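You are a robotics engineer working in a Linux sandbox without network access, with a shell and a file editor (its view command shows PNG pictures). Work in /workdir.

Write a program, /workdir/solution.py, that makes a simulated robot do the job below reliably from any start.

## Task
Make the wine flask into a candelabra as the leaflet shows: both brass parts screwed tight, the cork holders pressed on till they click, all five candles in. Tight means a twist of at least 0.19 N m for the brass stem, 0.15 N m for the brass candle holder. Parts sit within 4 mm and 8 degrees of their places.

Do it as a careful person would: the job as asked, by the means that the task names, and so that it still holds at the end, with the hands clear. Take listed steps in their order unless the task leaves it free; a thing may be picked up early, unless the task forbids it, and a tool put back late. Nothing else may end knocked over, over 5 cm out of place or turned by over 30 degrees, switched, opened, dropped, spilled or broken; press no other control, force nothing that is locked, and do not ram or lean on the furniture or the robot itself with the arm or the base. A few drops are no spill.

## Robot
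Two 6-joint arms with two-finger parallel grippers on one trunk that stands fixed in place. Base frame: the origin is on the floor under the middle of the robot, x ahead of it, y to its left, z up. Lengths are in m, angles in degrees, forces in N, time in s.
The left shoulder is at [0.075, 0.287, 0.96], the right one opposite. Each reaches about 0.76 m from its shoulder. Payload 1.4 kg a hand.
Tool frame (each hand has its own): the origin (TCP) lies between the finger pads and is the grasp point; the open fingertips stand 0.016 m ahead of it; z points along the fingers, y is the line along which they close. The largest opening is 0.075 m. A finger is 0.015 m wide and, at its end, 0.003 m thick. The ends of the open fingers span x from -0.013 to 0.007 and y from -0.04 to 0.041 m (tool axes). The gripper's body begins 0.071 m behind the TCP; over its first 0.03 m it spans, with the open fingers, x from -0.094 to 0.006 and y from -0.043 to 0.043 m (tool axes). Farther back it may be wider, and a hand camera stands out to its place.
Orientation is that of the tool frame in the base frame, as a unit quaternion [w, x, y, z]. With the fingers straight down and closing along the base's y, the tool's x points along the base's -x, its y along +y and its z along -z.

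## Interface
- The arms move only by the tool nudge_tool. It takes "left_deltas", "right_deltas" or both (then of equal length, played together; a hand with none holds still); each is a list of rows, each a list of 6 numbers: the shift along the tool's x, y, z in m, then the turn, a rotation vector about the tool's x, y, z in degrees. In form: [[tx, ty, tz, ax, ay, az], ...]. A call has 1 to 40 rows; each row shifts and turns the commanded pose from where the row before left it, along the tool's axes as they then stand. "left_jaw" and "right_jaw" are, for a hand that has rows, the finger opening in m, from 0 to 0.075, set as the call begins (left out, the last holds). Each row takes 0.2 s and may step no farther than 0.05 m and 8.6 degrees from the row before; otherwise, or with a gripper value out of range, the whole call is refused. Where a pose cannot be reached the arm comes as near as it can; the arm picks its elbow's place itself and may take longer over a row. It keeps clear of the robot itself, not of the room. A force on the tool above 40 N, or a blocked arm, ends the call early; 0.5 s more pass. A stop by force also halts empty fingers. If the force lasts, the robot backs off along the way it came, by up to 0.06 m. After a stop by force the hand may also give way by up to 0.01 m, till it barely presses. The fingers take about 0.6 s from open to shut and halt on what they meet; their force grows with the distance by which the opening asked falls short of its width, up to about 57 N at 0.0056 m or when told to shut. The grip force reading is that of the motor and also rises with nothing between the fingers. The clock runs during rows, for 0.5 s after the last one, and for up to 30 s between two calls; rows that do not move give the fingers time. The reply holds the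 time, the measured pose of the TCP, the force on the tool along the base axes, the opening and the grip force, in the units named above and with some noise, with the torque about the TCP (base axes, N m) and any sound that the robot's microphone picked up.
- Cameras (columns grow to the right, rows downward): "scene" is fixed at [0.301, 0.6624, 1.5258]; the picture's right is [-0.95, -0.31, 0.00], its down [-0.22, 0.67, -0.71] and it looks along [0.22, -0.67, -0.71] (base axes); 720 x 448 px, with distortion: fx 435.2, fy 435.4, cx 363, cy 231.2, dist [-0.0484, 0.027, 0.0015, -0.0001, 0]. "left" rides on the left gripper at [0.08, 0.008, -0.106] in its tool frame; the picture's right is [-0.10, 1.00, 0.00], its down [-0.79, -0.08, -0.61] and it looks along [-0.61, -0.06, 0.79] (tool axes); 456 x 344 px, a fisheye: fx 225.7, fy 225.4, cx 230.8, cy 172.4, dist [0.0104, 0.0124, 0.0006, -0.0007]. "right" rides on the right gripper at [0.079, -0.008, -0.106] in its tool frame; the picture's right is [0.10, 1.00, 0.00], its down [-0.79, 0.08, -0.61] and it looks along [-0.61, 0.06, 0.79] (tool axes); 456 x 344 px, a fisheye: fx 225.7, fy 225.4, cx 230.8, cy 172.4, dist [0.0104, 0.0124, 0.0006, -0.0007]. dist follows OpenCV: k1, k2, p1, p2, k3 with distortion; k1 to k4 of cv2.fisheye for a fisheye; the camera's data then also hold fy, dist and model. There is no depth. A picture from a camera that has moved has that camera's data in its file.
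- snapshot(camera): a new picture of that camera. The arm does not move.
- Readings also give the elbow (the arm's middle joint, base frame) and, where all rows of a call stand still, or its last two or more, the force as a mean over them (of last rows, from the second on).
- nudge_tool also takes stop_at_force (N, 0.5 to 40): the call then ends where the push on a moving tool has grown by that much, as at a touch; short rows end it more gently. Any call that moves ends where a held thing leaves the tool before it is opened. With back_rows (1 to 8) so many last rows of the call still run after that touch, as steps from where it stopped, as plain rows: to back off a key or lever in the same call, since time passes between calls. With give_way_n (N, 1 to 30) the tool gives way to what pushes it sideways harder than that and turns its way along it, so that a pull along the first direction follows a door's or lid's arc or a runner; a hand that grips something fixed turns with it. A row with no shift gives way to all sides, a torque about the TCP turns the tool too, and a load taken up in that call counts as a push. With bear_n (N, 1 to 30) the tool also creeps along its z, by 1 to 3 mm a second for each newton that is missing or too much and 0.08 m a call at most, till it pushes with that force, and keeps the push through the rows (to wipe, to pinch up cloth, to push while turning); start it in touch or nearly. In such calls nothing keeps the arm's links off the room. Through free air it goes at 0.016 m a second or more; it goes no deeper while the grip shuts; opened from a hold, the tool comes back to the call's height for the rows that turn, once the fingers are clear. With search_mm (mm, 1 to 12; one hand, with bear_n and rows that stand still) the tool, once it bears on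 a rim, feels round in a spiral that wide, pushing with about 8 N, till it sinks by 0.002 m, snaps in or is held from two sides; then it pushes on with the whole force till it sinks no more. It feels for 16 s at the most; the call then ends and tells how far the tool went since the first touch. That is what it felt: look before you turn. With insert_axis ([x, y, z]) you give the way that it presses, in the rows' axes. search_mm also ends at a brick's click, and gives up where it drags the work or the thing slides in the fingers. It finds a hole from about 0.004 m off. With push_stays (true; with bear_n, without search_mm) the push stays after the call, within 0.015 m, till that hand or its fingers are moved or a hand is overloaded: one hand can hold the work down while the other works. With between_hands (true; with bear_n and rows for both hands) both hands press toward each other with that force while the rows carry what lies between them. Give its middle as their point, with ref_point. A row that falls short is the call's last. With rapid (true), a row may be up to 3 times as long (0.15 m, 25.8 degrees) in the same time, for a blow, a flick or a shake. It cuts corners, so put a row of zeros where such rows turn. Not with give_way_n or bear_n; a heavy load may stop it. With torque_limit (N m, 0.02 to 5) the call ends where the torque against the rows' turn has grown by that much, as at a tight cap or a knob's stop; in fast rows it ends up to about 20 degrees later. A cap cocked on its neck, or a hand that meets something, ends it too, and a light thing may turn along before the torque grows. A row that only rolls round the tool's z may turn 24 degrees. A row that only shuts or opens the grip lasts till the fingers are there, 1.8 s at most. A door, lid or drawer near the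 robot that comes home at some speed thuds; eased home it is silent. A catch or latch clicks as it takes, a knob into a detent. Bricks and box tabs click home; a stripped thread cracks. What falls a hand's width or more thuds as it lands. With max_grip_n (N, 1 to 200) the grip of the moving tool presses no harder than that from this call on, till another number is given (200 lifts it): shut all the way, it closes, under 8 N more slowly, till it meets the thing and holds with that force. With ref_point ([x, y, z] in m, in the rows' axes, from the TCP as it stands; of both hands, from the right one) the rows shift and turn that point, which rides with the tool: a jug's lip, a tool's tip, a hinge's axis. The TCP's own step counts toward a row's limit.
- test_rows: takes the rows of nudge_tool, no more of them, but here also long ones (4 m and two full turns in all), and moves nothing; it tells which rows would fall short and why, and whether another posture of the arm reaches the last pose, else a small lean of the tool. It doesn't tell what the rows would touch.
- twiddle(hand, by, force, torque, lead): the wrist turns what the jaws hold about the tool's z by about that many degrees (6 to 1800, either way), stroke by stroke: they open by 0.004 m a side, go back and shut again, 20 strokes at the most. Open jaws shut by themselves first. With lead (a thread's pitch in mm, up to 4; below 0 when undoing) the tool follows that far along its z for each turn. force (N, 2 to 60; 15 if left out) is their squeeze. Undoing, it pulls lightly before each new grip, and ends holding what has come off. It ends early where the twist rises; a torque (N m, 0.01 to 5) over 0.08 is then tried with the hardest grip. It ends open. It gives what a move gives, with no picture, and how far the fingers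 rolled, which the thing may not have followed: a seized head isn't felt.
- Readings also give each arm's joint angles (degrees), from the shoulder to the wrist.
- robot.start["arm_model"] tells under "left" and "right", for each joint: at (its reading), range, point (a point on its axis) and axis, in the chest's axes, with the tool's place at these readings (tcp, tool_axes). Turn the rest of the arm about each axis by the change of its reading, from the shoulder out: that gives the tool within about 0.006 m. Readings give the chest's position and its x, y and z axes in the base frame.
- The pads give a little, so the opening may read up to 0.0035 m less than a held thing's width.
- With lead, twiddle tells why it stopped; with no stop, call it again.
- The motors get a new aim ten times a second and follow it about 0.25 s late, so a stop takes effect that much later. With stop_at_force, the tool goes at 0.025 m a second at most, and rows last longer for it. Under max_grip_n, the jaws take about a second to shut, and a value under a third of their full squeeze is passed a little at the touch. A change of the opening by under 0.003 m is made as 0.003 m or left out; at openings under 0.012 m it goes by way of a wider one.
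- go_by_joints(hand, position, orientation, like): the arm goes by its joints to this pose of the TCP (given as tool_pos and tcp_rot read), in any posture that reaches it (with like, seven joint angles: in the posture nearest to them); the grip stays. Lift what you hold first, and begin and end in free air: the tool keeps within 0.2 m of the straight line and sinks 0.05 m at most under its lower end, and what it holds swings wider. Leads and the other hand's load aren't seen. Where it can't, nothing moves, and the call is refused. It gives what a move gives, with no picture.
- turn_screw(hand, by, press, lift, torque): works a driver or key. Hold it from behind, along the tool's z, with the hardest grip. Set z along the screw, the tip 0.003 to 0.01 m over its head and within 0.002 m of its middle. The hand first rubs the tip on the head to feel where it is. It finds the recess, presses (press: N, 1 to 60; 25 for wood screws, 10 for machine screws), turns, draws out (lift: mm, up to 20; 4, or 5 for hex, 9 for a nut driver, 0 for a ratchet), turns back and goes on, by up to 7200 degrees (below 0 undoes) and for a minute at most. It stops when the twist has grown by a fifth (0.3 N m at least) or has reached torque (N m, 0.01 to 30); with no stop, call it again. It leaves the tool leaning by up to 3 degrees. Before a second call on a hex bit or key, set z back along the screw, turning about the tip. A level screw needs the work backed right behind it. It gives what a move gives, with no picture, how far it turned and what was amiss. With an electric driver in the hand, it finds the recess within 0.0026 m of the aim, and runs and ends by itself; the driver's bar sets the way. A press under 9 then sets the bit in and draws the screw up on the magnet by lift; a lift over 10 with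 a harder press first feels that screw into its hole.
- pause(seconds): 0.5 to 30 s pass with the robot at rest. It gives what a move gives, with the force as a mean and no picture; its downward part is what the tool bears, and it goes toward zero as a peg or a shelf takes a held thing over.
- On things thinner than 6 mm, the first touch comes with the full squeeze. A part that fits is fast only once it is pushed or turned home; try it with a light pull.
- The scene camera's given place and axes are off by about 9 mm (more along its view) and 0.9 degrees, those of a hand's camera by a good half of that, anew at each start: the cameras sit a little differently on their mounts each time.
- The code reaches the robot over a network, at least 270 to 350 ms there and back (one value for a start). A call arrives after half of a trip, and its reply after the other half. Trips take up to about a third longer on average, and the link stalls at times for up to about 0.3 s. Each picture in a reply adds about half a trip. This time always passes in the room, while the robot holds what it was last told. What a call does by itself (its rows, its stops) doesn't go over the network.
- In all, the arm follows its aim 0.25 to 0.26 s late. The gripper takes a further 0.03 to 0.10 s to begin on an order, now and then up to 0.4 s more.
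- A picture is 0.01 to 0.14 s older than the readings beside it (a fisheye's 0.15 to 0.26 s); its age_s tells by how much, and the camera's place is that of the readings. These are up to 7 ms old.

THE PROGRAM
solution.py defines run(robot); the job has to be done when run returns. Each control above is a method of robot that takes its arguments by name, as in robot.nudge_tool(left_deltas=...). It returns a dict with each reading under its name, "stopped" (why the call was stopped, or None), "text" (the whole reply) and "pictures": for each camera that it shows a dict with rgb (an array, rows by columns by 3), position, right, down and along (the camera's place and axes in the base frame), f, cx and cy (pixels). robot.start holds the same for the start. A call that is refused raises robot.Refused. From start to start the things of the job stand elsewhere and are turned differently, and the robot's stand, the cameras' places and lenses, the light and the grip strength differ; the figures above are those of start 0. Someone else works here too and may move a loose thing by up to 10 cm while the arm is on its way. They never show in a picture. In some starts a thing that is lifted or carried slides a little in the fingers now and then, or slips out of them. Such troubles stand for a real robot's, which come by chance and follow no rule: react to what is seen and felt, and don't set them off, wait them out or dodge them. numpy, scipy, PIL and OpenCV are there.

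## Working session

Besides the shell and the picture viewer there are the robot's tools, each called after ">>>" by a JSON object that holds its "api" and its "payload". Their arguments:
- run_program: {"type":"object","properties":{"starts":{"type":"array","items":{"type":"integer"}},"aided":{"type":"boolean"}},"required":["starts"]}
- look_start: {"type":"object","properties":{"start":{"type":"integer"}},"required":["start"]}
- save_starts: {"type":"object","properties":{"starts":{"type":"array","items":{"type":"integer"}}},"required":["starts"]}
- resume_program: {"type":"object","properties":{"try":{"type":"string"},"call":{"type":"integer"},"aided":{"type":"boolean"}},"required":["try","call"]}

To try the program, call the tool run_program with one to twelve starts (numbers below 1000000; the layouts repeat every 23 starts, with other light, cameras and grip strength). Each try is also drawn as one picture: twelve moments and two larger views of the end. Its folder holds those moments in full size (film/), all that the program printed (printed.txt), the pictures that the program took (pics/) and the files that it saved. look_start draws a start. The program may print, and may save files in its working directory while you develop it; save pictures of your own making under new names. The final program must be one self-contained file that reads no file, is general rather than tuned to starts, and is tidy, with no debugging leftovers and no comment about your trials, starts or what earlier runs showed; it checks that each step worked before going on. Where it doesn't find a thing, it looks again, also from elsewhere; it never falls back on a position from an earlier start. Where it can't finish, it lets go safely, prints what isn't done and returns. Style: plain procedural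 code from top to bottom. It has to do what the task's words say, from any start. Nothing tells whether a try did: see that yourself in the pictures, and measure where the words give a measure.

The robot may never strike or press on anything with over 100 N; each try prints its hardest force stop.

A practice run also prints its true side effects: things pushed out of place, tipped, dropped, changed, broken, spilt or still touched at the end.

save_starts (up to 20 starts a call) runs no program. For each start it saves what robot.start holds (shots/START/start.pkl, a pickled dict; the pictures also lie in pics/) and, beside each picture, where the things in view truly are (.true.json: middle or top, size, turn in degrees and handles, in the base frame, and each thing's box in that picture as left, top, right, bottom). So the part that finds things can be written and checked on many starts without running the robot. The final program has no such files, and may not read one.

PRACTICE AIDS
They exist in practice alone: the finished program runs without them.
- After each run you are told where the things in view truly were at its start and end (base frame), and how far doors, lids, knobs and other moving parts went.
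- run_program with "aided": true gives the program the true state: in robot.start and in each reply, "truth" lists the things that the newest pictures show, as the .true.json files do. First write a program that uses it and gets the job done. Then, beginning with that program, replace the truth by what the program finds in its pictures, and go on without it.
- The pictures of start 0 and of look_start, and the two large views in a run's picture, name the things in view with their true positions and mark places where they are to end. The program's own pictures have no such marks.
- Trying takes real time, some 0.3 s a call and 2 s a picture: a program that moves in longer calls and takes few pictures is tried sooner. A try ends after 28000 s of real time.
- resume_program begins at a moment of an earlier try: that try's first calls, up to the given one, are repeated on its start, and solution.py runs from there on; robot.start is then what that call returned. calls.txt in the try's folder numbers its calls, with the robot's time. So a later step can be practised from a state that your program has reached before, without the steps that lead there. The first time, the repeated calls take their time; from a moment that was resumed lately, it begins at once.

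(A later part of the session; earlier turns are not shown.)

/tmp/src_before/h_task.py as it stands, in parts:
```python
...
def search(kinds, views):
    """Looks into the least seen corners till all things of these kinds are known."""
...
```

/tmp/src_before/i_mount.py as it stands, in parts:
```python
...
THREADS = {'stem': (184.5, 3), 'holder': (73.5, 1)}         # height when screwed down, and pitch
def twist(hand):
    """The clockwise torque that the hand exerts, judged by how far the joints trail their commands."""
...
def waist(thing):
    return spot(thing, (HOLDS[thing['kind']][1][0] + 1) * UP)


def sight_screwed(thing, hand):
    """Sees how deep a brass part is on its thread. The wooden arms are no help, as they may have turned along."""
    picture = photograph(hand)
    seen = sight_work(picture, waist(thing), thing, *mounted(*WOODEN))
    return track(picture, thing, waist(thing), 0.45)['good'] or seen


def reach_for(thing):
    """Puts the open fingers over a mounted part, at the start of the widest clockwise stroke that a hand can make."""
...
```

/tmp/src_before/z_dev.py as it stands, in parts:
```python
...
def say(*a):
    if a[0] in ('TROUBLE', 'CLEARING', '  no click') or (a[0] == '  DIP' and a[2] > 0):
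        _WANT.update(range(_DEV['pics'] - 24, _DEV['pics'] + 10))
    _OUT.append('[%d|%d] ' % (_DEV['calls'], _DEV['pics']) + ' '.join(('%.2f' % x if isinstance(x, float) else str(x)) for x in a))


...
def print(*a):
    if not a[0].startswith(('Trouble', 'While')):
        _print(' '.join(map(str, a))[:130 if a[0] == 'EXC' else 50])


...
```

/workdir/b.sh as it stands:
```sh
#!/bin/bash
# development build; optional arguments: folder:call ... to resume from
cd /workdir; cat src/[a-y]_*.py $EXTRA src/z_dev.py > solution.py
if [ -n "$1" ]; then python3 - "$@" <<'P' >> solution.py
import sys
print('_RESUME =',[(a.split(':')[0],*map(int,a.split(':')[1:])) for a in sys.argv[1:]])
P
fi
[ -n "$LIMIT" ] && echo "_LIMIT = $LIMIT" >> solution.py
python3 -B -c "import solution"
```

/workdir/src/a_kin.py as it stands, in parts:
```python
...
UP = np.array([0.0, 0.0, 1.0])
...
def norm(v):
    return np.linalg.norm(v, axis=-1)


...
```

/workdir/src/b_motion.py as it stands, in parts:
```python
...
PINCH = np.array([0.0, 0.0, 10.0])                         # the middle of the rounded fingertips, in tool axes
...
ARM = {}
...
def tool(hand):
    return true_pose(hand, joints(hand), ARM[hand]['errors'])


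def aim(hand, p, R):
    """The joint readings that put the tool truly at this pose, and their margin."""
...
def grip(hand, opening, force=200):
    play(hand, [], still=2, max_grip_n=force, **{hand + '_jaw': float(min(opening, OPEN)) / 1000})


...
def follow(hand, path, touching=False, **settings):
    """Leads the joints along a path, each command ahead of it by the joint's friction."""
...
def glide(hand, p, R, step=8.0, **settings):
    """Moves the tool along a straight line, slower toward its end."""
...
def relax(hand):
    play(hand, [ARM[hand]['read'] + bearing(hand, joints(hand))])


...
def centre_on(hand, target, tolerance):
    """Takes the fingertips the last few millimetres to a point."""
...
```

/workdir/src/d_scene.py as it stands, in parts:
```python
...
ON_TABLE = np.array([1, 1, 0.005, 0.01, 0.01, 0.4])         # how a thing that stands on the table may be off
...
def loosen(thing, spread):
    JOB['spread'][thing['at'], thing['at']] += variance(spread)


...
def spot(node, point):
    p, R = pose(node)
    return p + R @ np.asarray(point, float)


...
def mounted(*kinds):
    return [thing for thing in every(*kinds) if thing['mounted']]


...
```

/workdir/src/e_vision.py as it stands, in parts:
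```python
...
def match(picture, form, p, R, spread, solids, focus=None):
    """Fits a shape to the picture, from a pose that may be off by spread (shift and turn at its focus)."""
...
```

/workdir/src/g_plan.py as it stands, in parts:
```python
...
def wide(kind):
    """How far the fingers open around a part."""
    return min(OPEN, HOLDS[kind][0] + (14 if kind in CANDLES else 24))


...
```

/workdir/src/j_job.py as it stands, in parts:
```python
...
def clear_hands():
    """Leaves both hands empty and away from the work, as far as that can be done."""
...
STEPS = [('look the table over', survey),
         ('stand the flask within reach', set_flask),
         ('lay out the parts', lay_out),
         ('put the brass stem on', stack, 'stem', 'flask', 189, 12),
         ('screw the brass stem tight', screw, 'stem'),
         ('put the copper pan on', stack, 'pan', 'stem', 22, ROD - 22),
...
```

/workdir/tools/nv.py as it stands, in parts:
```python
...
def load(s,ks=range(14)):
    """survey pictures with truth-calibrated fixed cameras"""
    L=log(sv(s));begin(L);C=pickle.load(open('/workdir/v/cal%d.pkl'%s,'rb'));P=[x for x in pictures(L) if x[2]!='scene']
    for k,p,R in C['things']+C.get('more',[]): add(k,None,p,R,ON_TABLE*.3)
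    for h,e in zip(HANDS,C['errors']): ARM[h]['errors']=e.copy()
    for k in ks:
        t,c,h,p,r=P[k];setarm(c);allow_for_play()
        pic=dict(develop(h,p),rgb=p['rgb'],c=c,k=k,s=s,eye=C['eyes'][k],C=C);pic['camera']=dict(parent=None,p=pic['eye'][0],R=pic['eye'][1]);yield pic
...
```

```bash
cd /workdir; grep "stroke\|screw\|TEXT\|TROUBLE" runs/049_start228/say.txt | cut -c1-150; cat > /tmp/a.py <<'E'
import pickle,glob,re,numpy as np
for d in sorted(glob.glob('runs/04[1469]_*')):
    S=[l for l in open(d+'/say.txt') if 'stroke' in l]
    if not S: continue
    L=pickle.load(open(d+'/log.pkl','rb'))
    c=int(re.match(r'\[(\d+)',S[-1]).group(1))
    r=L[c-1][2];h=min(('left','right'),key=lambda h:abs(r[h+'_opening']-.027))
    print(d[5:],h,r[h+'_gripper_force'],r[h+'_opening'],[s.split('stroke')[1].split(']')[0] for s in S[-2:]])
E
./py /tmp/a.py
```

```text
[215|65] STEP screw the brass stem tight
[221|66] screw stem right 21
[229|67]   stroke [0.2  0.27 0.25 0.15] [ -0.3  -0.  188.9] [397.3  -1.9 740. ] 34.80 [ 2.5 -1.3 -0. ]
[239|68]   stroke [0.26 0.26 0.29 0.31] [ -0.4  -0.1 188.2] [397.6  -2.7 740. ] 35.20 [ 0.1  0.1 -0. ]
[248|69]   stroke [0.25 0.25 0.24 0.16] [ -0.5  -0.1 187.5] [397.6  -3.  740. ] 34.80 [-0.8  0.5 -0. ]
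[257|70]   stroke [0.17 0.3  0.31 0.33] [ -0.6  -0.1 186.7] [397.6  -3.3 740. ] 34.60 [-0.3  0.4 -0. ]
[266|71]   stroke [0.32 0.24 0.28 0.19] [ -0.6  -0.1 185.8] [397.5  -3.5 740. ] 35.20 [-1.  1. -0.]
[275|72]   stroke [0.35 0.59 0.52 0.7 ] [ -0.7  -0.1 185. ] [397.4  -3.7 740. ] 34.50 [-2.8  2.1 -0. ]
[534|177] STEP screw once
[540|178] screw holder right 21
[548|179]   stroke [0.21 0.25 0.23 0.25] [ 1.2 -0.1 77.8] [391.5  -1.1 740. ] 25.60 [ 2.6 -0.6 -0. ]
[558|180]   stroke [0.21 0.26 0.32 0.3 ] [ 1.2 -0.  77.4] [391.1  -0.9 740. ] 26.40 [ 1.2 -0.7 -0. ]
[567|181]   stroke [0.23 0.25 0.27 0.24] [ 1.2  0.1 77. ] [391.2  -0.8 740. ] 27.00 [-0.4 -0.1 -0. ]
[576|182]   stroke [0.23 0.26 0.12 0.16] [ 1.2  0.1 76.8] [391.1  -0.6 740. ] 27.00 [-0.4  0.1  0. ]
[585|183]   stroke [0.21 0.23 0.22 0.21] [ 1.2  0.2 76.4] [391.1  -0.4 740. ] 25.70 [-0.7 -0.4 -0. ]
[595|184]   stroke [0.27 0.26 0.22 0.31] [ 1.1  0.2 76. ] [390.8  -0.3 740. ] 25.60 [ 0.8 -0.6 -0. ]
[604|185]   stroke [0.29 0.26 0.32 0.33] [ 1.1  0.3 75.8] [390.8  -0.1 740. ] 26.70 [ 1.2 -1.2 -0. ]
[614|186]   stroke [0.27 0.27 0.16 0.26] [ 1.1  0.3 75.8] [390.9   0.1 740. ] 27.00 [ 1.5 -1.2 -0. ]
[624|187]   stroke [0.22 0.19 0.24 0.13] [ 1.1  0.3 75.3] [390.5   0.4 740. ] 27.30 [-0.2 -0.8 -0. ]
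[633|188]   stroke [0.3  0.28 0.27 0.37] [ 1.1  0.3 75. ] [390.4   0.5 740. ] 25.90 [ 1.4 -1.7 -0. ]
[642|189]   stroke [0.33 0.29 0.31 0.3 ] [ 1.1  0.3 74.8] [390.4   0.6 740. ] 25.70 [ 1.1 -1.3 -0. ]
[651|190]   stroke [0.18 0.27 0.26 0.2 ] [ 1.1  0.3 74.5] [390.5   0.6 740. ] 26.70 [ 0.6 -1.5 -0. ]
[660|191]   stroke [0.34 0.29 0.1  0.33] [ 1.1  0.4 74.2] [390.3   0.6 740. ] 27.30 [ 0.4 -1.2 -0. ]
[670|192]   stroke [0.18 0.27 0.1  0.18] [ 1.1  0.4 73.9] [390.3   0.6 740. ] 27.20 [ 0.9 -1.1 -0. ]
[679|193]   stroke [0.27 0.35 0.58 0.8 ] [ 1.1  0.4 73.5] [390.1   0.4 740. ] 25.90 [-6.   5.7 -0. ]
041_start27 right 60.1 0.0255 [' [0.26 0.29 0.29 0.4 ', ' [0.5  0.75']
041_start30 right 55.0 0.0255 [' [0.22 0.35 0.33 0.48', ' [0.72']
041_start31 right 54.7 0.0272 [' [0.26 0.29 0.25 0.25', ' [0.3  0.35 0.56 0.64']
041_start40 right 54.4 0.0257 [' [0.11 0.11 0.09 0.19', ' [0.15 0.45']
041_start44 left 50.7 0.0255 [' [0.24 0.23 0.26 0.23', ' [0.28 0.25 0.52 0.58']
041_start47 right 55.4 0.0255 [' [0.21 0.33 0.24 0.39', ' [0.24 0.28 0.36 0.7 ']
041_start48 left 50.1 0.0255 [' [0.27 0.37 0.34 0.26', ' [0.73']
041_start5 right 58.0 0.0256 [' [0.34 0.28 0.32 0.34', ' [0.48 0.79']
041_start52 right 57.2 0.0255 [' [0.21 0.27 0.24 0.36', ' [0.54 0.69']
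041_start55 right 52.1 0.0272 [' [0.42 0.35 0.35 0.44', ' [0.36 0.45 0.76']
041_start59 right 55.0 0.0271 [' [0.29 0.28 0.28 0.35', ' [0.28 0.38 0.76']
041_start69 right 54.0 0.0256 [' [0.22 0.36 0.38 0.38', ' [0.65']
044_start110 right 54.9 0.0254 [' [0.3  0.32 0.21 0.22', ' [0.42 0.68']
044_start111 right 60.2 0.0255 [' [0.3  0.3  0.28 0.26', ' [0.11 0.31 0.56 0.57']
044_start112 right 43.6 0.0254 [' [0.24 0.35 0.37 0.37', ' [0.32 0.41 0.39 0.69']
044_start113 right 50.7 0.0257 [' [0.19 0.16 0.18 0.09', ' [0.24 0.34 0.39 0.64']
044_start114 left 54.2 0.0255 [' [0.31 0.33 0.4  0.52', ' [0.74']
044_start117 right 49.6 0.0256 [' [0.28 0.22 0.22 0.12', ' [0.28 0.45 0.47 0.49']
044_start118 right 57.1 0.0255 [' [0.23 0.4  0.37 0.34', ' [0.43 0.6 ']
044_start127 right 56.0 0.0254 [' [0.09 0.21 0.35 0.49', ' [0.66']
044_start129 left 56.0 0.0257 [' [0.06 0.22 0.08 0.18', ' [0.21 0.16 0.4  0.45']
044_start130 right 57.4 0.0255 [' [0.38 0.36 0.2  0.28', ' [0.46 0.49 0.76']
044_start131 right 44.9 0.0257 [' [0.33 0.24 0.29 0.28', ' [0.46 0.62']
044_start27 right 59.8 0.0255 [' [0.38 0.39 0.48 0.53', ' [0.45 0.79']
046_start207 right 57.3 0.0263 [' [0.25 0.31 0.36 0.36', ' [0.18 0.29 0.66']
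046_start208 right 55.4 0.0255 [' [0.27 0.23 0.3  0.23', ' [0.3  0.34 0.43 0.75']
046_start209 left 50.1 0.0256 [' [0.39 0.33 0.33 0.09', ' [0.26 0.47 0.63 0.7 ']
046_start210 right 56.6 0.0254 [' [0.33 0.33 0.26 0.23', ' [0.31 0.65']
046_start211 right 60.0 0.0256 [' [0.19 0.25 0.43 0.54', ' [0.65']
046_start212 right 57.9 0.0255 [' [0.34 0.35 0.39 0.2 ', ' [0.57 0.92']
046_start213 right 56.3 0.027 [' [0.2  0.22 0.12 0.04', ' [0.16 0.45 0.67']
046_start214 right 54.6 0.0269 [' [0.14 0.28 0.24 0.12', ' [0.5  0.65']
046_start215 right 55.0 0.0274 [' [0.21 0.26 0.25 0.3 ', ' [0.37 0.22 0.63']
046_start216 left 52.2 0.0256 [' [0.35 0.35 0.36 0.49', ' [0.77']
046_start217 right 51.1 0.0255 [' [0.3  0.17 0.26 0.23', ' [0.36 0.51 0.65']
046_start218 left 57.3 0.0254 [' [0.28 0.24 0.15 0.25', ' [0.42 0.36 0.42 0.77']
049_start228 right 51.5 0.0259 [' [0.18 0.27 0.1  0.18', ' [0.27 0.35 0.58 0.8 ']
```

```bash
cd /workdir && cat > /tmp/a.py <<'E'
import cv2,glob,numpy as np,json
fs=sorted(glob.glob('runs/048_start228/pics/*t.png'),key=lambda f:int(f.split('/')[-1].split('_')[0]))
num=lambda f:int(f.split('/')[-1].split('_')[0])
N=[num(f) for f in fs]
looks=[f for i,f in enumerate(fs) if N[i]>905 and N[i]-N[i-1]>15]
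print([num(f) for f in looks])
sel=[f for f in fs if num(f) in(661,681,693,807,816,901)]+looks
ims=[]
for f in sel[:12]:
    im=cv2.imread(f);im=cv2.resize((255*(im/255)**.75).astype(np.uint8),None,fx=.85,fy=.85)
    cv2.putText(im,f.split('/')[-1][:-4],(2,12),0,.45,(0,255,255));ims.append(im)
while len(ims)%4: ims.append(0*ims[0])
cv2.imwrite('v/a.png',np.vstack([np.hstack(ims[i:i+4]) for i in range(0,len(ims),4)]))
E
./py /tmp/a.py; sed -n '779,836p' runs/048_start228/calls.txt | awk '{printf "%s:%.1f%s ", $1, $2-p, substr($4,1,1); p=$2}'; echo; grep -h "heading" runs/046_*/say.txt | cut -d' ' -f4- | tr '\n' ' '
```

```text
[920, 1179, 1221, 1447, 1702, 1967, 2243]
779:1596.0n 780:2.0n 781:1.2n 782:1.5n 783:5.6n 784:0.3s 785:1.7n 786:2.2n 787:2.0n 788:2.0n 789:2.1n 790:1.2n 791:1.4n 792:5.7n 793:0.3s 794:1.7n 795:2.3n 796:2.0n 797:2.0n 798:2.1n 799:1.3n 800:1.4n 801:5.6n 802:0.3s 803:2.4n 804:2.2n 805:2.1n 806:2.0n 807:2.0n 808:1.2n 809:1.5n 810:5.6n 811:0.4s 812:1.9n 813:2.5n 814:2.0n 815:2.0n 816:2.1n 817:1.2n 818:1.4n 819:5.6n 820:0.4s 821:1.5n 822:1.6n 823:2.3n 824:2.0n 825:2.0n 826:2.1n 827:1.2n 828:1.4n 829:5.7n 830:0.3s 831:1.7n 832:2.2n 833:2.0n 834:2.2n 835:2.0n 836:1.2n 
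heading [-95.6, -5.6] heading [-93.1, -3.1] heading [88.4, -1.6] heading [88.1, -1.8] heading [-117.4, 152.6] heading [-117.1, 152.9] heading [89.9, 179.9] heading [89.5, 179.5] heading [-111.8, -21.8] heading [-106.5, -16.5] heading [87.1, -2.9] heading [-93.9, 176.1] heading [-101.0, -11.0] heading [-100.8, -10.8] heading [79.7, -10.3] heading [79.7, -10.3] heading [-91.1, -1.1] heading [-89.6, 0.4] heading [78.7, 168.7] heading [79.9, 169.9] heading [-99.2, -9.2] heading [-98.5, -8.5] heading [-113.2, 156.8] heading [-112.5, 157.5] 
```

View /workdir/v/a.png

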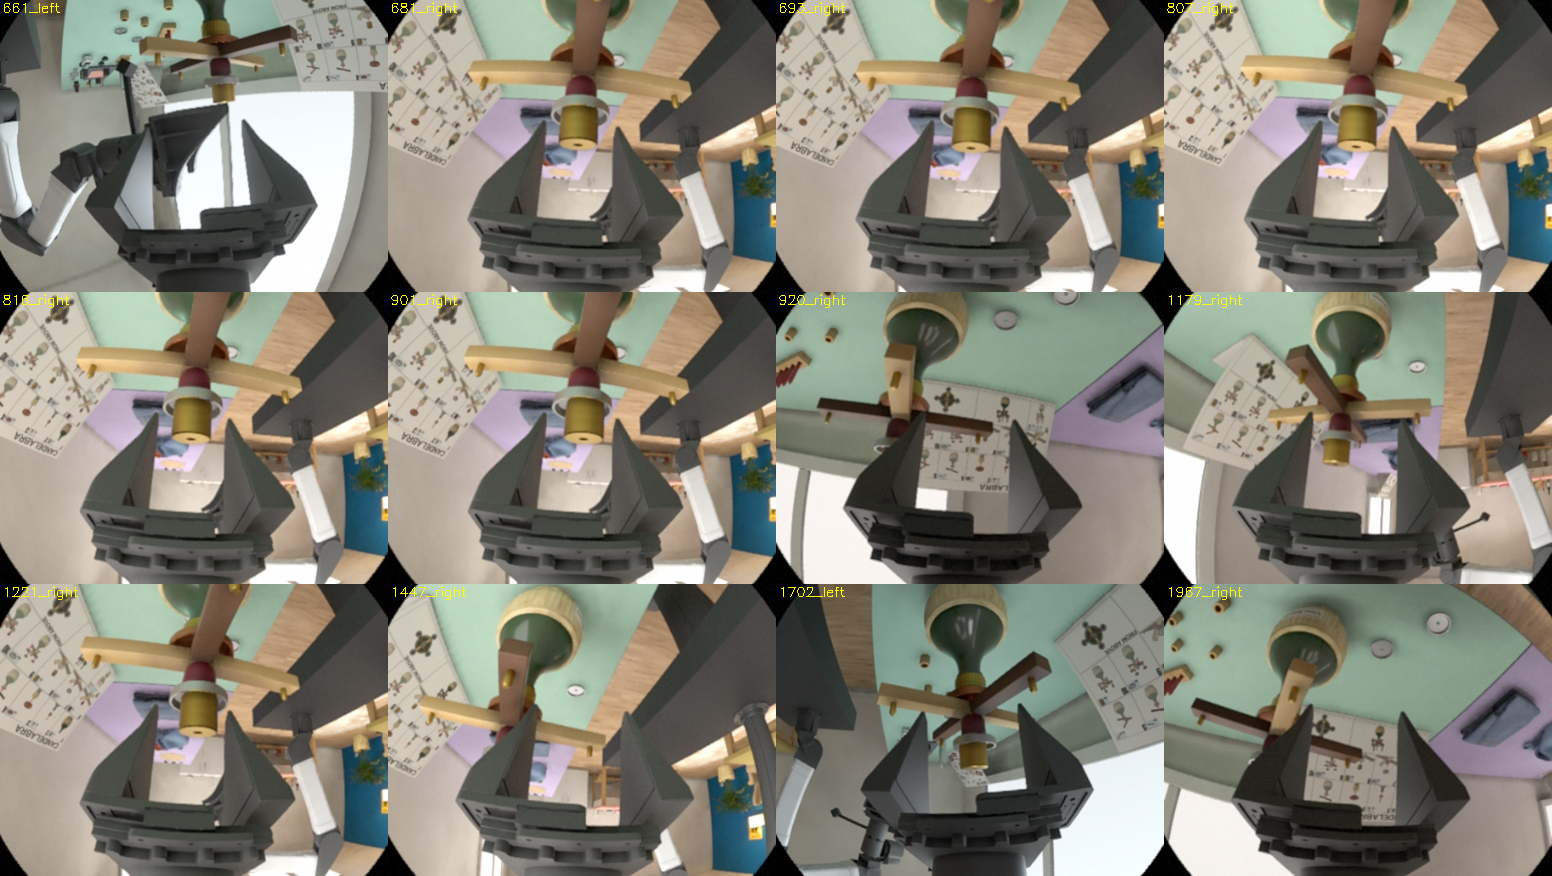

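```bash
cd /workdir && grep -h "heard" runs/*/say.txt | sed 's/.*heard//' | cut -c1-30 | sort | uniq -c; cat > /tmp/a.py <<'E'
import pickle
L=pickle.load(open('runs/049_start228/log.pkl','rb'))
for c in list(range(660,686)):
    t,e,r=L[c];T=r.get('truth') or []
    print(c,t,len(T),[(x['name'][:9],x.get('turn') or x.get('turned') or [v for k,v in x.items() if 'deg' in k or 'yaw' in k]) for x in T if x['name'].startswith(('brass','dark'))],r['right_moment'],r['right_gripper_force'])
E
./py /tmp/a.py
```

```text
    173 : snap']
      1 : thud', 'stopped in row 9 (le
      1 : thud', 'stopped in row 9 (ri
      6 : thud']
      1 : thud, thud']
      1 : thud, thud, thud']
660 nudge_tool 16 [('dark arm', [-90.0]), ('brass ste', [-141.0]), ('brass can', [-4.0])] [-0.11, 0.02, -0.07] 50.8
661 nudge_tool 16 [('dark arm', [-90.0]), ('brass ste', [-141.0]), ('brass can', [-4.0])] [-0.01, -0.05, -0.06] 0.0
662 nudge_tool 16 [('dark arm', [-90.0]), ('brass ste', [-141.0]), ('brass can', [-4.0])] [-0.03, -0.08, -0.09] 0.0Traceback (most recent call last):
  File "/tmp/a.py", line 5, in <module>
    print(c,t,len(T),[(x['name'][:9],x.get('turn') or x.get('turned') or [v for k,v in x.items() if 'deg' in k or 'yaw' in k]) for x in T if x['name'].startswith(('brass','dark'))],r['right_moment'],r['right_gripper_force'])
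                                                                                                                                                                                     ~^^^^^^^^^^^^^^^^
KeyError: 'right_moment'
```

```bash
cd /workdir && cat > /tmp/a.py <<'E'
import pickle,glob,re,numpy as np
w=lambda a:(a+180)%360-180
for d in sorted(glob.glob('runs/04[69]_*'))[3:]:
    A=open(d+'/say.txt').read().split('screw holder')
    L=pickle.load(open(d+'/log.pkl','rb'))
    for part,name in ((A[0],'stem'),(A[-1],'hold')):
        S=[l for l in part.split('\n') if 'stroke' in l];out=[]
        for s in S[-2:]:
            c=int(re.match(r'\[(\d+)',s).group(1));felt=[float(x) for x in s.split('stroke')[1].split(']')[0].strip(' [').split()]
            def ang(c):
                T={x['name']:x for x in L[c][2].get('truth') or []}
                return np.array([[v for k,v in T[n].items() if 'deg' in k or 'yaw' in k][0] if n in T else np.nan for n in('brass candle holder','brass stem','dark arm')])
            for i,f in enumerate(felt):
                k=c-len(felt)+i;dd=-w(ang(k)-ang(k-1))
                out.append('%.2f:'%f+('%.0f'%dd[1] if name=='stem' else '%.0f/%.0f'%(dd[0]-dd[1],dd[1]+0)))
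            out.append('|')
        print(d[-3:],name,*out)
E
./py /tmp/a.py
```

```text
210 stem 0.36:24 0.32:26 0.23:26 0.24:25 | 0.40:19 0.59:23 0.69:22 |
210 hold 0.33:16/0 0.33:24/0 0.26:26/0 0.23:25/0 | 0.31:23/0 0.65:24/0 |
211 stem 0.33:23 0.31:25 0.26:25 0.44:24 | 0.35:23 0.65:23 |
211 hold 0.19:21/0 0.25:24/0 0.43:23/1 0.54:11/12 | 0.65:6/9 |
212 stem 0.36:24 0.34:25 0.31:25 0.34:26 | 0.33:22 0.60:23 |
212 hold 0.34:13/0 0.35:25/0 0.39:26/0 0.20:26/0 | 0.57:14/0 0.92:19/3 |
213 stem 0.37:23 0.38:25 0.36:25 0.37:25 | 0.39:24 0.69:23 |
213 hold 0.20:25/0 0.22:25/0 0.12:25/0 0.04:24/0 | 0.16:24/0 0.45:24/0 0.67:11/11 |
214 stem 0.19:23 0.35:23 0.32:25 0.33:24 | 0.51:23 0.59:24 0.80:11 |
214 hold 0.14:25/0 0.28:25/0 0.24:25/0 0.12:25/0 | 0.50:24/0 0.65:15/9 |
215 stem 0.37:23 0.40:25 0.31:25 0.36:25 | 0.41:23 0.66:23 |
215 hold 0.21:25/0 0.26:24/0 0.25:25/0 0.30:24/0 | 0.37:23/0 0.22:26/0 0.63:22/0 |
216 stem 0.41:22 0.52:24 0.62:23 0.65:24 | 0.78:17 |
216 hold 0.35:22/0 0.35:17/0 0.36:25/0 0.49:19/5 | 0.77:8/5 |
217 stem 0.34:24 0.29:25 0.31:25 0.32:25 | 0.35:23 0.58:17 0.51:23 0.72:23 |
217 hold 0.30:15/-1 0.17:25/1 0.26:25/0 0.23:25/0 | 0.36:14/1 0.51:24/0 0.65:15/8 |
218 stem 0.42:23 0.39:25 0.34:26 0.34:25 | 0.34:24 0.53:21 0.80:19 |
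218 hold 0.28:25/0 0.24:25/0 0.15:26/0 0.25:25/0 | 0.42:24/0 0.36:26/0 0.42:12/11 0.77:12/12 |
228 stem 0.32:23 0.24:25 0.28:25 0.19:25 | 0.35:23 0.59:24 0.52:22 0.70:7 |
228 hold 0.18:25/0 0.27:24/0 0.10:26/0 0.18:25/0 | 0.27:25/0 0.35:25/0 0.58:21/3 0.80:6/18 |
```

```bash
cd /workdir && cat > exp/strip.py <<'E'


def probe(thing, hand, stroke, force, fine, limit):
    flask = mounted('flask')[0]
    loosen(thing, [0.05, 0.05, 0.4, 0.1, 0.1, 0])
    sight_screwed(thing, hand)
    if norm((spot(hand, PINCH) - waist(thing)) / [5, 5, 12]) > 1:
        glide(hand, waist(thing) - stroke[0] @ PINCH, stroke[0], step=4)
    centre_on(hand, waist(thing), 1.8)
    grip(hand, 0, force)
    centre, felt = np.r_[waist(thing)[:2], spot(hand, PINCH)[2]], []
    ARM[hand]['load'] = -8 * UP
    for R in np.array_split(stroke, len(stroke) // 2 if fine else len(stroke) // 6 + 1):
        follow(hand, aim(hand, centre - R @ PINCH, R)[0], touching=True, still=0)
        felt.append(twist(hand))
        if felt[-1] > limit or norm((spot(hand, PINCH) - centre)[:2]) > 12:
            break
    ARM[hand]['load'] = 0 * UP
    relax(hand)
    drift = (spot(hand, PINCH) - centre)
    say('  stroke', np.array(felt), 'F', force, thing['p'].round(1), ARM[hand]['opening'], drift.round(1))
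    drift[2] = 0
    if norm(drift) > 3:
        flask['p'] += drift
    loosen(flask, (0.3 + 0.4 * norm(drift)) * ON_TABLE)
    grip(hand, wide(thing['kind']))
    return felt


def probes(kind, coarse, forces, limit):
    thing, (down, pitch) = mounted(kind)[0], THREADS[kind]
    hand, stroke = reach_for(thing)
    say('screw', kind, hand, len(stroke))
    try:
        for k, force in enumerate([20] * coarse + forces):
            felt = probe(thing, hand, stroke, force, k >= coarse, limit)
            thing['p'][2] -= np.clip(thing['p'][2] - down, 0, 0.7 * pitch * 100 / 360)
            if max(felt) > limit:
                break
            follow(hand, aim(hand, waist(thing) - stroke @ PINCH, stroke)[0][::-1], still=2)
    except RuntimeError as trouble:
        say('TROUBLE', trouble)
        clear_hands()
        return
    R = tool(hand)[1]
    glide(hand, waist(thing) - R @ PINCH + 20 * UP, R)
    sight_screwed(thing, hand)


STEPS[4] = ('probe stem', probes, 'stem', 4, [8, 8, 8, 11, 14, 18], 0.68)
STEPS[11:] = [('probe holder', probes, 'holder', 13, [8, 8, 8, 8, 11, 14, 18, 23, 30, 200, 200], 1.6)]
E
EXTRA=exp/strip.py LIMIT=5000 ./b.sh
```

```text
(no output)
```

>>> {"api": "run_program", "payload": {"starts": [228,112,210,216,219], "aided": true}}

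```text
start 228: the program ran to its end; ended at 1878 s after 933 calls; force stops 0; side effects: none; picture: runs/050_start228/film.png
truly, at the start (base frame, m): copper drip pan middle [0.666, -0.136, 0.745], turned -97.0 degrees; wooden bead middle [0.462, 0.032, 0.752], turned -147.0 degrees; dark arm middle [0.563, 0.158, 0.753], turned -86.0 degrees; pale arm middle [0.484, 0.373, 0.753], turned -159.0 degrees; tin drip dish middle [0.395, 0.124, 0.744], turned -65.0 degrees; red candle middle [0.558, -0.368, 0.787], turned -71.0 degrees; tin drip dish middle [0.305, 0.071, 0.744], turned -163.0 degrees; red candle middle [0.57, -0.402, 0.787], turned -71.0 degrees; tin drip dish middle [0.303, 0.197, 0.744], turned 156.0 degrees; red candle middle [0.582, -0.436, 0.787], turned -71.0 degrees; tin drip dish middle [0.331, -0.003, 0.744], turned 65.0 degrees; red candle middle [0.594, -0.47, 0.787], turned -71.0 degrees; tin drip dish middle [0.443, 0.256, 0.744], turned 75.0 degrees; white candle middle [0.606, -0.504, 0.787], turned -71.0 degrees; brass stem middle [0.321, 0.351, 0.758], turned -139.0 degrees; brass candle holder middle [0.58, -0.303, 0.754], turned 127.0 degrees
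truly, at the end (base frame, m): copper drip pan middle [0.325, -0.049, 0.951], turned 144.0 degrees; wooden bead middle [0.325, -0.048, 0.982], turned 95.0 degrees; dark arm middle [0.325, -0.048, 0.969], turned 114.0 degrees; pale arm middle [0.325, -0.048, 0.969], turned 24.0 degrees; tin drip dish middle [0.395, 0.124, 0.744], turned -65.0 degrees; red candle middle [0.558, -0.368, 0.787], turned -71.0 degrees; tin drip dish middle [0.477, 0.168, 0.744], turned -119.0 degrees; red candle middle [0.57, -0.402, 0.787], turned -71.0 degrees; tin drip dish middle [0.303, 0.197, 0.744], turned 156.0 degrees; red candle middle [0.582, -0.436, 0.787], turned -71.0 degrees; tin drip dish middle [0.324, -0.048, 0.999], turned -107.0 degrees; red candle middle [0.594, -0.47, 0.787], turned -71.0 degrees; tin drip dish middle [0.443, 0.256, 0.744], turned 75.0 degrees; white candle middle [0.606, -0.504, 0.787], turned -71.0 degrees; brass stem middle [0.325, -0.048, 0.965], turned 100.0 degrees; brass candle holder middle [0.325, -0.048, 1.011], turned -96.0 degrees
The candelabra is complete.
calls 933 steps left 0

start 112: the program ran to its end; ended at 2102 s after 1053 calls; force stops 0; side effects: none; picture: runs/050_start112/film.png
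truly, at the start (base frame, m): copper drip pan middle [0.537, 0.115, 0.745], turned -91.0 degrees; wooden bead middle [0.472, 0.12, 0.752], turned 52.0 degrees; dark arm middle [0.604, 0.377, 0.753], turned 65.0 degrees; pale arm middle [0.49, 0.294, 0.753], turned 76.0 degrees; tin drip dish middle [0.354, 0.051, 0.744], turned -78.0 degrees; red candle middle [0.491, -0.211, 0.787], turned -121.0 degrees; tin drip dish middle [0.621, 0.062, 0.744], turned -94.0 degrees; red candle middle [0.472, -0.242, 0.787], turned -121.0 degrees; tin drip dish middle [0.352, 0.151, 0.744], turned 176.0 degrees; red candle middle [0.454, -0.273, 0.787], turned -121.0 degrees; tin drip dish middle [0.359, 0.317, 0.744], turned -159.0 degrees; red candle middle [0.435, -0.303, 0.787], turned -121.0 degrees; tin drip dish middle [0.461, 0.473, 0.744], turned -35.0 degrees; white candle middle [0.417, -0.334, 0.787], turned -121.0 degrees; brass stem middle [0.265, 0.011, 0.758], turned -172.0 degrees; brass candle holder middle [0.344, -0.142, 0.754], turned 8.0 degrees
truly, at the end (base frame, m): copper drip pan middle [0.379, -0.078, 0.951], turned -136.0 degrees; wooden bead middle [0.379, -0.078, 0.982], turned -22.0 degrees; dark arm middle [0.379, -0.078, 0.969], turned -146.0 degrees; pale arm middle [0.379, -0.078, 0.969], turned -56.0 degrees; tin drip dish middle [0.379, -0.077, 0.999], turned -154.0 degrees; red candle middle [0.491, -0.211, 0.787], turned -121.0 degrees; tin drip dish middle [0.621, 0.062, 0.744], turned -94.0 degrees; red candle middle [0.472, -0.242, 0.787], turned -121.0 degrees; tin drip dish middle [0.352, 0.151, 0.744], turned 176.0 degrees; red candle middle [0.454, -0.273, 0.787], turned -121.0 degrees; tin drip dish middle [0.359, 0.317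, 0.744], turned -159.0 degrees; red candle middle [0.435, -0.303, 0.787], turned -121.0 degrees; tin drip dish middle [0.461, 0.473, 0.744], turned -35.0 degrees; white candle middle [0.417, -0.334, 0.787], turned -121.0 degrees; brass stem middle [0.379, -0.078, 0.965], turned -136.0 degrees; brass candle holder middle [0.379, -0.078, 1.011], turned -133.0 degrees
The candelabra is complete.
calls 1053 steps left 0

start 210: the program ran to its end; ended at 1948 s after 977 calls; force stops 0; side effects: none; picture: runs/050_start210/film.png
truly, at the start (base frame, m): copper drip pan middle [0.627, 0.11, 0.745], turned -133.0 degrees; wooden bead middle [0.314, 0.143, 0.752], turned 3.0 degrees; dark arm middle [0.429, 0.387, 0.753], turned -7.0 degrees; pale arm middle [0.426, 0.162, 0.753], turned 89.0 degrees; tin drip dish middle [0.358, 0.269, 0.744], turned 82.0 degrees; red candle middle [0.458, -0.242, 0.787], turned -73.0 degrees; tin drip dish middle [0.622, 0.396, 0.744], turned -29.0 degrees; red candle middle [0.469, -0.277, 0.787], turned -73.0 degrees; tin drip dish middle [0.287, 0.247, 0.744], turned 151.0 degrees; red candle middle [0.479, -0.311, 0.787], turned -73.0 degrees; tin drip dish middle [0.242, 0.338, 0.744], turned -126.0 degrees; red candle middle [0.49, -0.345, 0.787], turned -73.0 degrees; tin drip dish middle [0.317, 0.064, 0.744], turned 103.0 degrees; white candle middle [0.5, -0.38, 0.787], turned -73.0 degrees; brass stem middle [0.337, -0.231, 0.758], turned 70.0 degrees; brass candle holder middle [0.315, -0.074, 0.754], turned -104.0 degrees
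truly, at the end (base frame, m): copper drip pan middle [0.378, -0.014, 0.951], turned -10.0 degrees; wooden bead middle [0.378, -0.015, 0.982], turned 166.0 degrees; dark arm middle [0.378, -0.014, 0.969], turned 63.0 degrees; pale arm middle [0.377, -0.015, 0.969], turned -27.0 degrees; tin drip dish middle [0.358, 0.269, 0.744], turned 82.0 degrees; red candle middle [0.458, -0.242, 0.787], turned -73.0 degrees; tin drip dish middle [0.378, -0.014, 0.999], turned 52.0 degrees; red candle middle [0.469, -0.277, 0.787], turned -73.0 degrees; tin drip dish middle [0.287, 0.247, 0.744], turned 151.0 degrees; red candle middle [0.479, -0.311, 0.787], turned -73.0 degrees; tin drip dish middle [0.242, 0.338, 0.744], turned -126.0 degrees; red candle middle [0.49, -0.345, 0.787], turned -73.0 degrees; tin drip dish middle [0.529, 0.166, 0.744], turned 149.0 degrees; white candle middle [0.5, -0.38, 0.787], turned -73.0 degrees; brass stem middle [0.378, -0.015, 0.965], turned -43.0 degrees; brass candle holder middle [0.378, -0.015, 1.011], turned 59.0 degrees
The candelabra is complete.
calls 977 steps left 0

start 216: the program ran to its end; ended at 2056 s after 1057 calls; force stops 0; side effects: none; picture: runs/050_start216/film.png
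truly, at the start (base frame, m): copper drip pan middle [0.457, 0.039, 0.745], turned -87.0 degrees; wooden bead middle [0.334, -0.048, 0.752], turned -40.0 degrees; dark arm middle [0.605, 0.222, 0.753], turned -93.0 degrees; pale arm middle [0.673, 0.126, 0.753], turned -95.0 degrees; tin drip dish middle [0.397, -0.13, 0.744], turned -41.0 degrees; red candle middle [0.633, -0.35, 0.787], turned -94.0 degrees; tin drip dish middle [0.345, 0.263, 0.744], turned -141.0 degrees; red candle middle [0.631, -0.386, 0.787], turned -94.0 degrees; tin drip dish middle [0.482, 0.322, 0.744], turned 84.0 degrees; red candle middle [0.628, -0.421, 0.787], turned -94.0 degrees; tin drip dish middle [0.327, 0.143, 0.744], turned -110.0 degrees; red candle middle [0.625, -0.457, 0.787], turned -94.0 degrees; tin drip dish middle [0.502, 0.118, 0.744], turned 79.0 degrees; white candle middle [0.623, -0.493, 0.787], turned -94.0 degrees; brass stem middle [0.453, 0.217, 0.758], turned -33.0 degrees; brass candle holder middle [0.465, -0.224, 0.754], turned 99.0 degrees
truly, at the end (base frame, m): copper drip pan middle [0.339, -0.04, 0.951], turned -178.0 degrees; wooden bead middle [0.338, -0.039, 0.982], turned -157.0 degrees; dark arm middle [0.338, -0.04, 0.969], turned -9.0 degrees; pale arm middle [0.338, -0.04, 0.969], turned 80.0 degrees; tin drip dish middle [0.397, -0.13, 0.744], turned -41.0 degrees; red candle middle [0.633, -0.35, 0.787], turned -94.0 degrees; tin drip dish middle [0.345, 0.263, 0.744], turned -141.0 degrees; red candle middle [0.631, -0.386, 0.787], turned -94.0 degrees; tin drip dish middle [0.339, -0.038, 0.999], turned -27.0 degrees; red candle middle [0.628, -0.421, 0.787], turned -94.0 degrees; tin drip dish middle [0.327, 0.143, 0.744],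 turned -110.0 degrees; red candle middle [0.625, -0.457, 0.787], turned -94.0 degrees; tin drip dish middle [0.502, 0.118, 0.744], turned 79.0 degrees; white candle middle [0.623, -0.493, 0.787], turned -94.0 degrees; brass stem middle [0.338, -0.039, 0.965], turned -176.0 degrees; brass candle holder middle [0.338, -0.039, 1.011], turned -30.0 degrees
The candelabra is complete.
calls 1057 steps left 0

start 219: the program ran to its end; ended at 905 s after 402 calls; force stops 0; side effects: none; picture: runs/050_start219/film.png
truly, at the start (base frame, m): copper drip pan middle [0.487, 0.065, 0.745], turned -72.0 degrees; wooden bead middle [0.28, 0.0, 0.752], turned 122.0 degrees; dark arm middle [0.553, 0.263, 0.753], turned -101.0 degrees; pale arm middle [0.495, 0.297, 0.753], turned -89.0 degrees; tin drip dish middle [0.435, 0.193, 0.744], turned 6.0 degrees; red candle middle [0.469, -0.314, 0.787], turned -83.0 degrees; tin drip dish middle [0.285, 0.093, 0.744], turned 166.0 degrees; red candle middle [0.474, -0.35, 0.787], turned -83.0 degrees; tin drip dish middle [0.316, 0.349, 0.744], turned -92.0 degrees; red candle middle [0.478, -0.386, 0.787], turned -83.0 degrees; tin drip dish middle [0.631, -0.062, 0.744], turned -46.0 degrees; red candle middle [0.483, -0.421, 0.787], turned -83.0 degrees; tin drip dish middle [0.341, 0.218, 0.744], turned 161.0 degrees; white candle middle [0.487, -0.457, 0.787], turned -83.0 degrees; brass stem middle [0.388, 0.096, 0.758], turned 21.0 degrees; brass candle holder middle [0.392, -0.169, 0.754], turned -14.0 degrees
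truly, at the end (base frame, m): copper drip pan middle [0.395, -0.02, 0.952], turned -69.0 degrees; wooden bead middle [0.405, 0.351, 0.752], turned -147.0 degrees; dark arm middle [0.51, 0.159, 0.749], turned -118.0 degrees; pale arm middle [0.491, 0.297, 0.753], turned -92.0 degrees; tin drip dish middle [0.435, 0.193, 0.744], turned 6.0 degrees; red candle middle [0.469, -0.314, 0.787], turned -83.0 degrees; tin drip dish middle [0.37, -0.439, 0.744], turned 21.0 degrees; red candle middle [0.474, -0.35, 0.787], turned -83.0 degrees; tin drip dish middle [0.316, 0.349, 0.744], turned -92.0 degrees; red candle middle [0.478, -0.386, 0.787], turned -83.0 degrees; tin drip dish middle [0.359, -0.333, 0.744], turned -121.0 degrees; red candle middle [0.483, -0.421, 0.787], turned -83.0 degrees; tin drip dish middle [0.341, 0.218, 0.744], turned 161.0 degrees; white candle middle [0.487, -0.457, 0.787], turned -83.0 degrees; brass stem middle [0.395, -0.019, 0.966], turned 154.0 degrees; brass candle holder middle [0.392, -0.169, 0.754], turned -14.0 degrees
Not done: put the dark arm on, put the pale arm ac
calls 402 steps left 6
```

```bash
cd /workdir && cat > tools/tw.py <<'E'
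import pickle,glob,re,sys,numpy as np
w=lambda a:(a+180)%360-180
for d in sorted(glob.glob('runs/0%s*'%sys.argv[1].replace('_','_start'))):
    L=pickle.load(open(d+'/log.pkl','rb'));print('==',d)
    def ang(c):
        T={x['name']:x for x in L[c][2].get('truth') or []}
        return np.array([[v for k,v in T[n].items() if 'deg' in k or 'yaw' in k][0] if n in T else np.nan for n in('brass candle holder','brass stem')])
    base=[]
    for s in open(d+'/say.txt'):
        if '] screw ' in s: name=s.split()[2];base=[]
        if 'heard' in s or 'TROUBLE' in s: print(s.strip()[:110])
        if 'stroke' not in s: continue
        c=int(re.match(r'\[(\d+)',s).group(1));felt=np.array([float(x) for x in s.split('stroke')[1].split(']')[0].strip(' [').split()])
        F=re.search(r'F (\S+)',s);F=F and F.group(1)
        dd=np.array([-w(ang(k)-ang(k-1)) for k in range(c-len(felt),c)]).sum(0)
        if F=='20' and len(sys.argv)<3: base+=list(felt);continue
        print(name[:4],'F',F,'base %.2f'%np.mean(base or [0]),' '.join('%.0f'%(100*f) for f in felt),'| stem %.0f'%dd[1],'' if name=='stem' else 'rel %.0f'%(dd[0]-dd[1]),s.strip().split('[')[-1][:-1])
E
./py tools/tw.py 50
```

```text
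== runs/050_start112
[118|28] TROUBLE the right arm was stopped: stopped in row 14 (right hand): the held thing left the tool; the 
stem F 8 base 0.27 33 26 28 26 27 23 23 23 31 26 | stem 100  -1.2  1.5 -3.2
stem F 8 base 0.27 20 23 37 35 40 22 | stem 26  -12.2  -5.1 -20.2
stem F 8 base 0.27 39 18 39 27 40 43 21 | stem 4  -13.7  -3.2 -20.5
stem F 11 base 0.27 20 44 40 30 46 34 25 37 36 | stem 2  -12.3  -0.3 -14.7
stem F 14 base 0.27 35 57 27 46 35 26 34 33 45 56 | stem 9   -9.8   0.8 -12.6
stem F 18 base 0.27 32 7 45 57 43 41 54 50 31 49 | stem 14  -0.1 -4.  -8.8
[360|70] TROUBLE the left arm was stopped: stopped in row 8 (left hand): the held thing left the tool; the com
[380|74] TROUBLE the copper pan is not where it was
hold F 8 base 0.31 39 42 36 39 27 39 34 24 38 24 | stem 0 rel 98  0.2 -0.5 -2.2
hold F 8 base 0.31 23 31 35 37 31 41 51 48 44 48 | stem 0 rel 85  -4.1   0.1 -10.9
hold F 8 base 0.31 27 | stem 11 rel 1   2.2 -12.6  -4.8
hold F 8 base 0.31 13 9 34 34 45 40 44 31 44 46 | stem 5 rel 48 -1.4 -2.2 -8.1
hold F 11 base 0.31 44 49 47 38 52 41 56 48 64 60 | stem 98 rel -1 -0.6 -1.6 -7. 
hold F 14 base 0.31 56 29 24 46 30 54 29 18 41 21 | stem 7 rel 1  2.  -1.5 -8.7
hold F 18 base 0.31 37 43 37 44 42 43 21 49 72 74 | stem 92 rel 0 -1.1 -0.6 -3.3
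hold F 23 base 0.31 69 57 36 46 39 57 74 46 73 52 | stem 15 rel 1  7.7 -5.9 -4.4
hold F 30 base 0.31 30 40 70 71 72 32 62 42 6 39 | stem 36 rel 1  -6.8 -12.   -4.3
hold F 200 base 0.31 34 69 66 75 | stem 28 rel 0 -8.2 -8.5 -1. 
hold F 200 base 0.31 69 76 84 | stem 26 rel 1 -10.4  -8.5  -0.7
== runs/050_start210
[255|65] TROUBLE the right arm was stopped: stopped in row 3 (right hand): the held thing left the tool; the c
hold F 8 base 0.23 11 34 33 39 44 35 32 34 28 32 | stem 81 rel 8  -4.1  -0.5 -12.3
hold F 8 base 0.23 7 49 44 49 43 41 42 35 35 46 | stem 36 rel 46  -5.6   0.7 -14.3
hold F 8 base 0.23 3 16 38 41 38 34 42 44 33 31 | stem 22 rel 62  -6.9   0.2 -17.5
hold F 8 base 0.23 38 19 31 24 34 22 40 43 40 34 | stem 0 rel 103  8.5 -1.9 -2. 
hold F 11 base 0.23 3 28 11 30 21 26 22 23 28 29 | stem 84 rel 6 -2.5  1.3 -9.9
hold F 14 base 0.23 35 29 18 33 38 23 36 36 37 29 | stem 94 rel 6 -1.8 -0.5 -3.4
hold F 18 base 0.23 7 9 28 33 36 19 32 29 26 35 | stem 74 rel 15  0.3  0.4 -3.4
hold F 23 base 0.23 7 34 47 46 40 44 48 75 29 56 | stem 26 rel 36  5.  -1.4 -2.3
hold F 30 base 0.23 34 11 36 87 80 33 53 -8 59 56 | stem 19 rel 4 -1.3 -7.8 -5.6
hold F 200 base 0.23 67 70 74 85 89 79 | stem 40 rel 10 -11.2   4.8  -1.1
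hold F 200 base 0.23 38 75 67 83 77 88 | stem 42 rel 2 -11.1   4.3  -0.6
== runs/050_start216
stem F 8 base 0.31 30 34 29 29 33 23 28 14 32 29 | stem 97  -2.2  1.5 -3.4
stem F 8 base 0.31 21 33 43 13 28 25 38 4 24 42 | stem 35  -10.9   0.2 -17. 
stem F 8 base 0.31 12 4 18 32 26 22 | stem 1  -12.7  -6.6 -20.4
stem F 11 base 0.31 44 36 23 20 10 23 38 34 31 | stem 4  -12.3  -0.  -14.4
stem F 14 base 0.31 43 45 48 44 44 47 35 37 41 38 | stem 13   -0.7  -5.1 -12.6
stem F 18 base 0.31 38 30 54 60 41 53 38 47 31 51 | stem 16  -0.3 -4.8 -9.2
hold F 8 base 0.25 25 29 27 22 24 20 28 27 31 34 | stem 1 rel 87  -3.   -0.7 -10.7
hold F 8 base 0.25 3 31 30 32 27 26 27 32 34 37 | stem 0 rel 86 -3.2 -0.5 -6.7
hold F 8 base 0.25 23 42 24 25 43 30 31 7 51 64 | stem 6 rel 35  -4.7  -2.9 -12.6
hold F 8 base 0.25 23 33 31 39 46 13 18 5 30 24 | stem 50 rel 1  -0.2  -7.8 -16.6
hold F 11 base 0.25 18 21 40 44 27 37 43 31 42 27 | stem 2 rel 39 -4.   0.3 -8.8
hold F 14 base 0.25 11 25 30 28 26 32 40 49 49 21 | stem 80 rel 0 -4.1 -3.  -4.8
hold F 18 base 0.25 43 40 30 46 62 24 50 34 24 39 | stem 7 rel 0 -0.5 -0.3 -5.5
hold F 23 base 0.25 57 26 43 29 36 61 37 57 -3 35 | stem 7 rel 0  2.2 -3.5 -2.7
hold F 30 base 0.25 53 67 59 72 52 69 51 | stem 39 rel 1 -11.6  -2.8  -2.1
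hold F 200 base 0.25 58 67 70 87 | stem 34 rel 0 -11.3  -3.2  -0.1
hold F 200 base 0.25 61 68 78 77 92 81 80 | stem 60 rel 1 -9.   7.3 -1.5
== runs/050_start219
[250|65] TROUBLE the right arm was stopped: stopped in row 4 (right hand): the held thing left the tool; the c
[316|85] TROUBLE the left arm was stopped: stopped in row 13 (left hand): the held thing left the tool; the co
[334|88] TROUBLE the dark arm cannot be got at
[346|90] TROUBLE the dark arm cannot be got at
[358|92] TROUBLE the dark arm cannot be got at
[370|94] TROUBLE the dark arm cannot be got at
[382|96] TROUBLE the dark arm cannot be got at
[394|98] TROUBLE the dark arm cannot be got at
== runs/050_start228
stem F 8 base 0.29 28 27 27 9 23 29 32 29 27 31 | stem 97  -0.4  1.2 -2.8
stem F 8 base 0.29 33 32 38 26 32 33 30 5 24 36 | stem 33   -5.4   1.4 -18.5
[293|69] TROUBLE the right arm was stopped: stopped in row 4 (right hand): the held thing left the tool; the c
[313|72] TROUBLE the right arm was stopped: stopped in row 7 (right hand): the held thing left the tool; the c
hold F 8 base 0.25 26 6 10 21 19 4 28 26 24 25 | stem 0 rel 102 -0.  -1.4 -8.5
hold F 8 base 0.25 17 25 20 28 24 36 37 37 40 41 | stem 5 rel 81  1.4 -5.2 -9. 
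hold F 8 base 0.25 32 8 15 31 2 25 34 34 50 42 | stem 1 rel 41 -1.7 -1.3 -9.1
hold F 8 base 0.25 2 | stem 10 rel 0   0.1 -13.6  -4.1
hold F 11 base 0.25 14 10 20 24 32 13 14 27 12 -4 | stem 43 rel 0   4.6  -4.5 -10.5
hold F 14 base 0.25 -5 38 15 41 16 26 11 41 21 38 | stem 9 rel 29  1.1 -4.5 -7.9
hold F 18 base 0.25 32 53 21 24 20 24 59 24 11 31 | stem 23 rel 15  3.9 -5.6 -4.3
hold F 23 base 0.25 53 43 32 37 58 55 65 16 45 34 | stem 32 rel 12  -6.8 -11.   -4.2
hold F 30 base 0.25 57 70 31 53 6 45 60 45 | stem 36 rel 1 -11.9  -2.7  -2.3
hold F 200 base 0.25 53 65 72 54 30 64 61 60 63 | stem 55 rel 0 -14.5   5.7  -1.2
hold F 200 base 0.25 62 73 79 83 | stem 36 rel 0 -11.9  -3.4  -0.7
```

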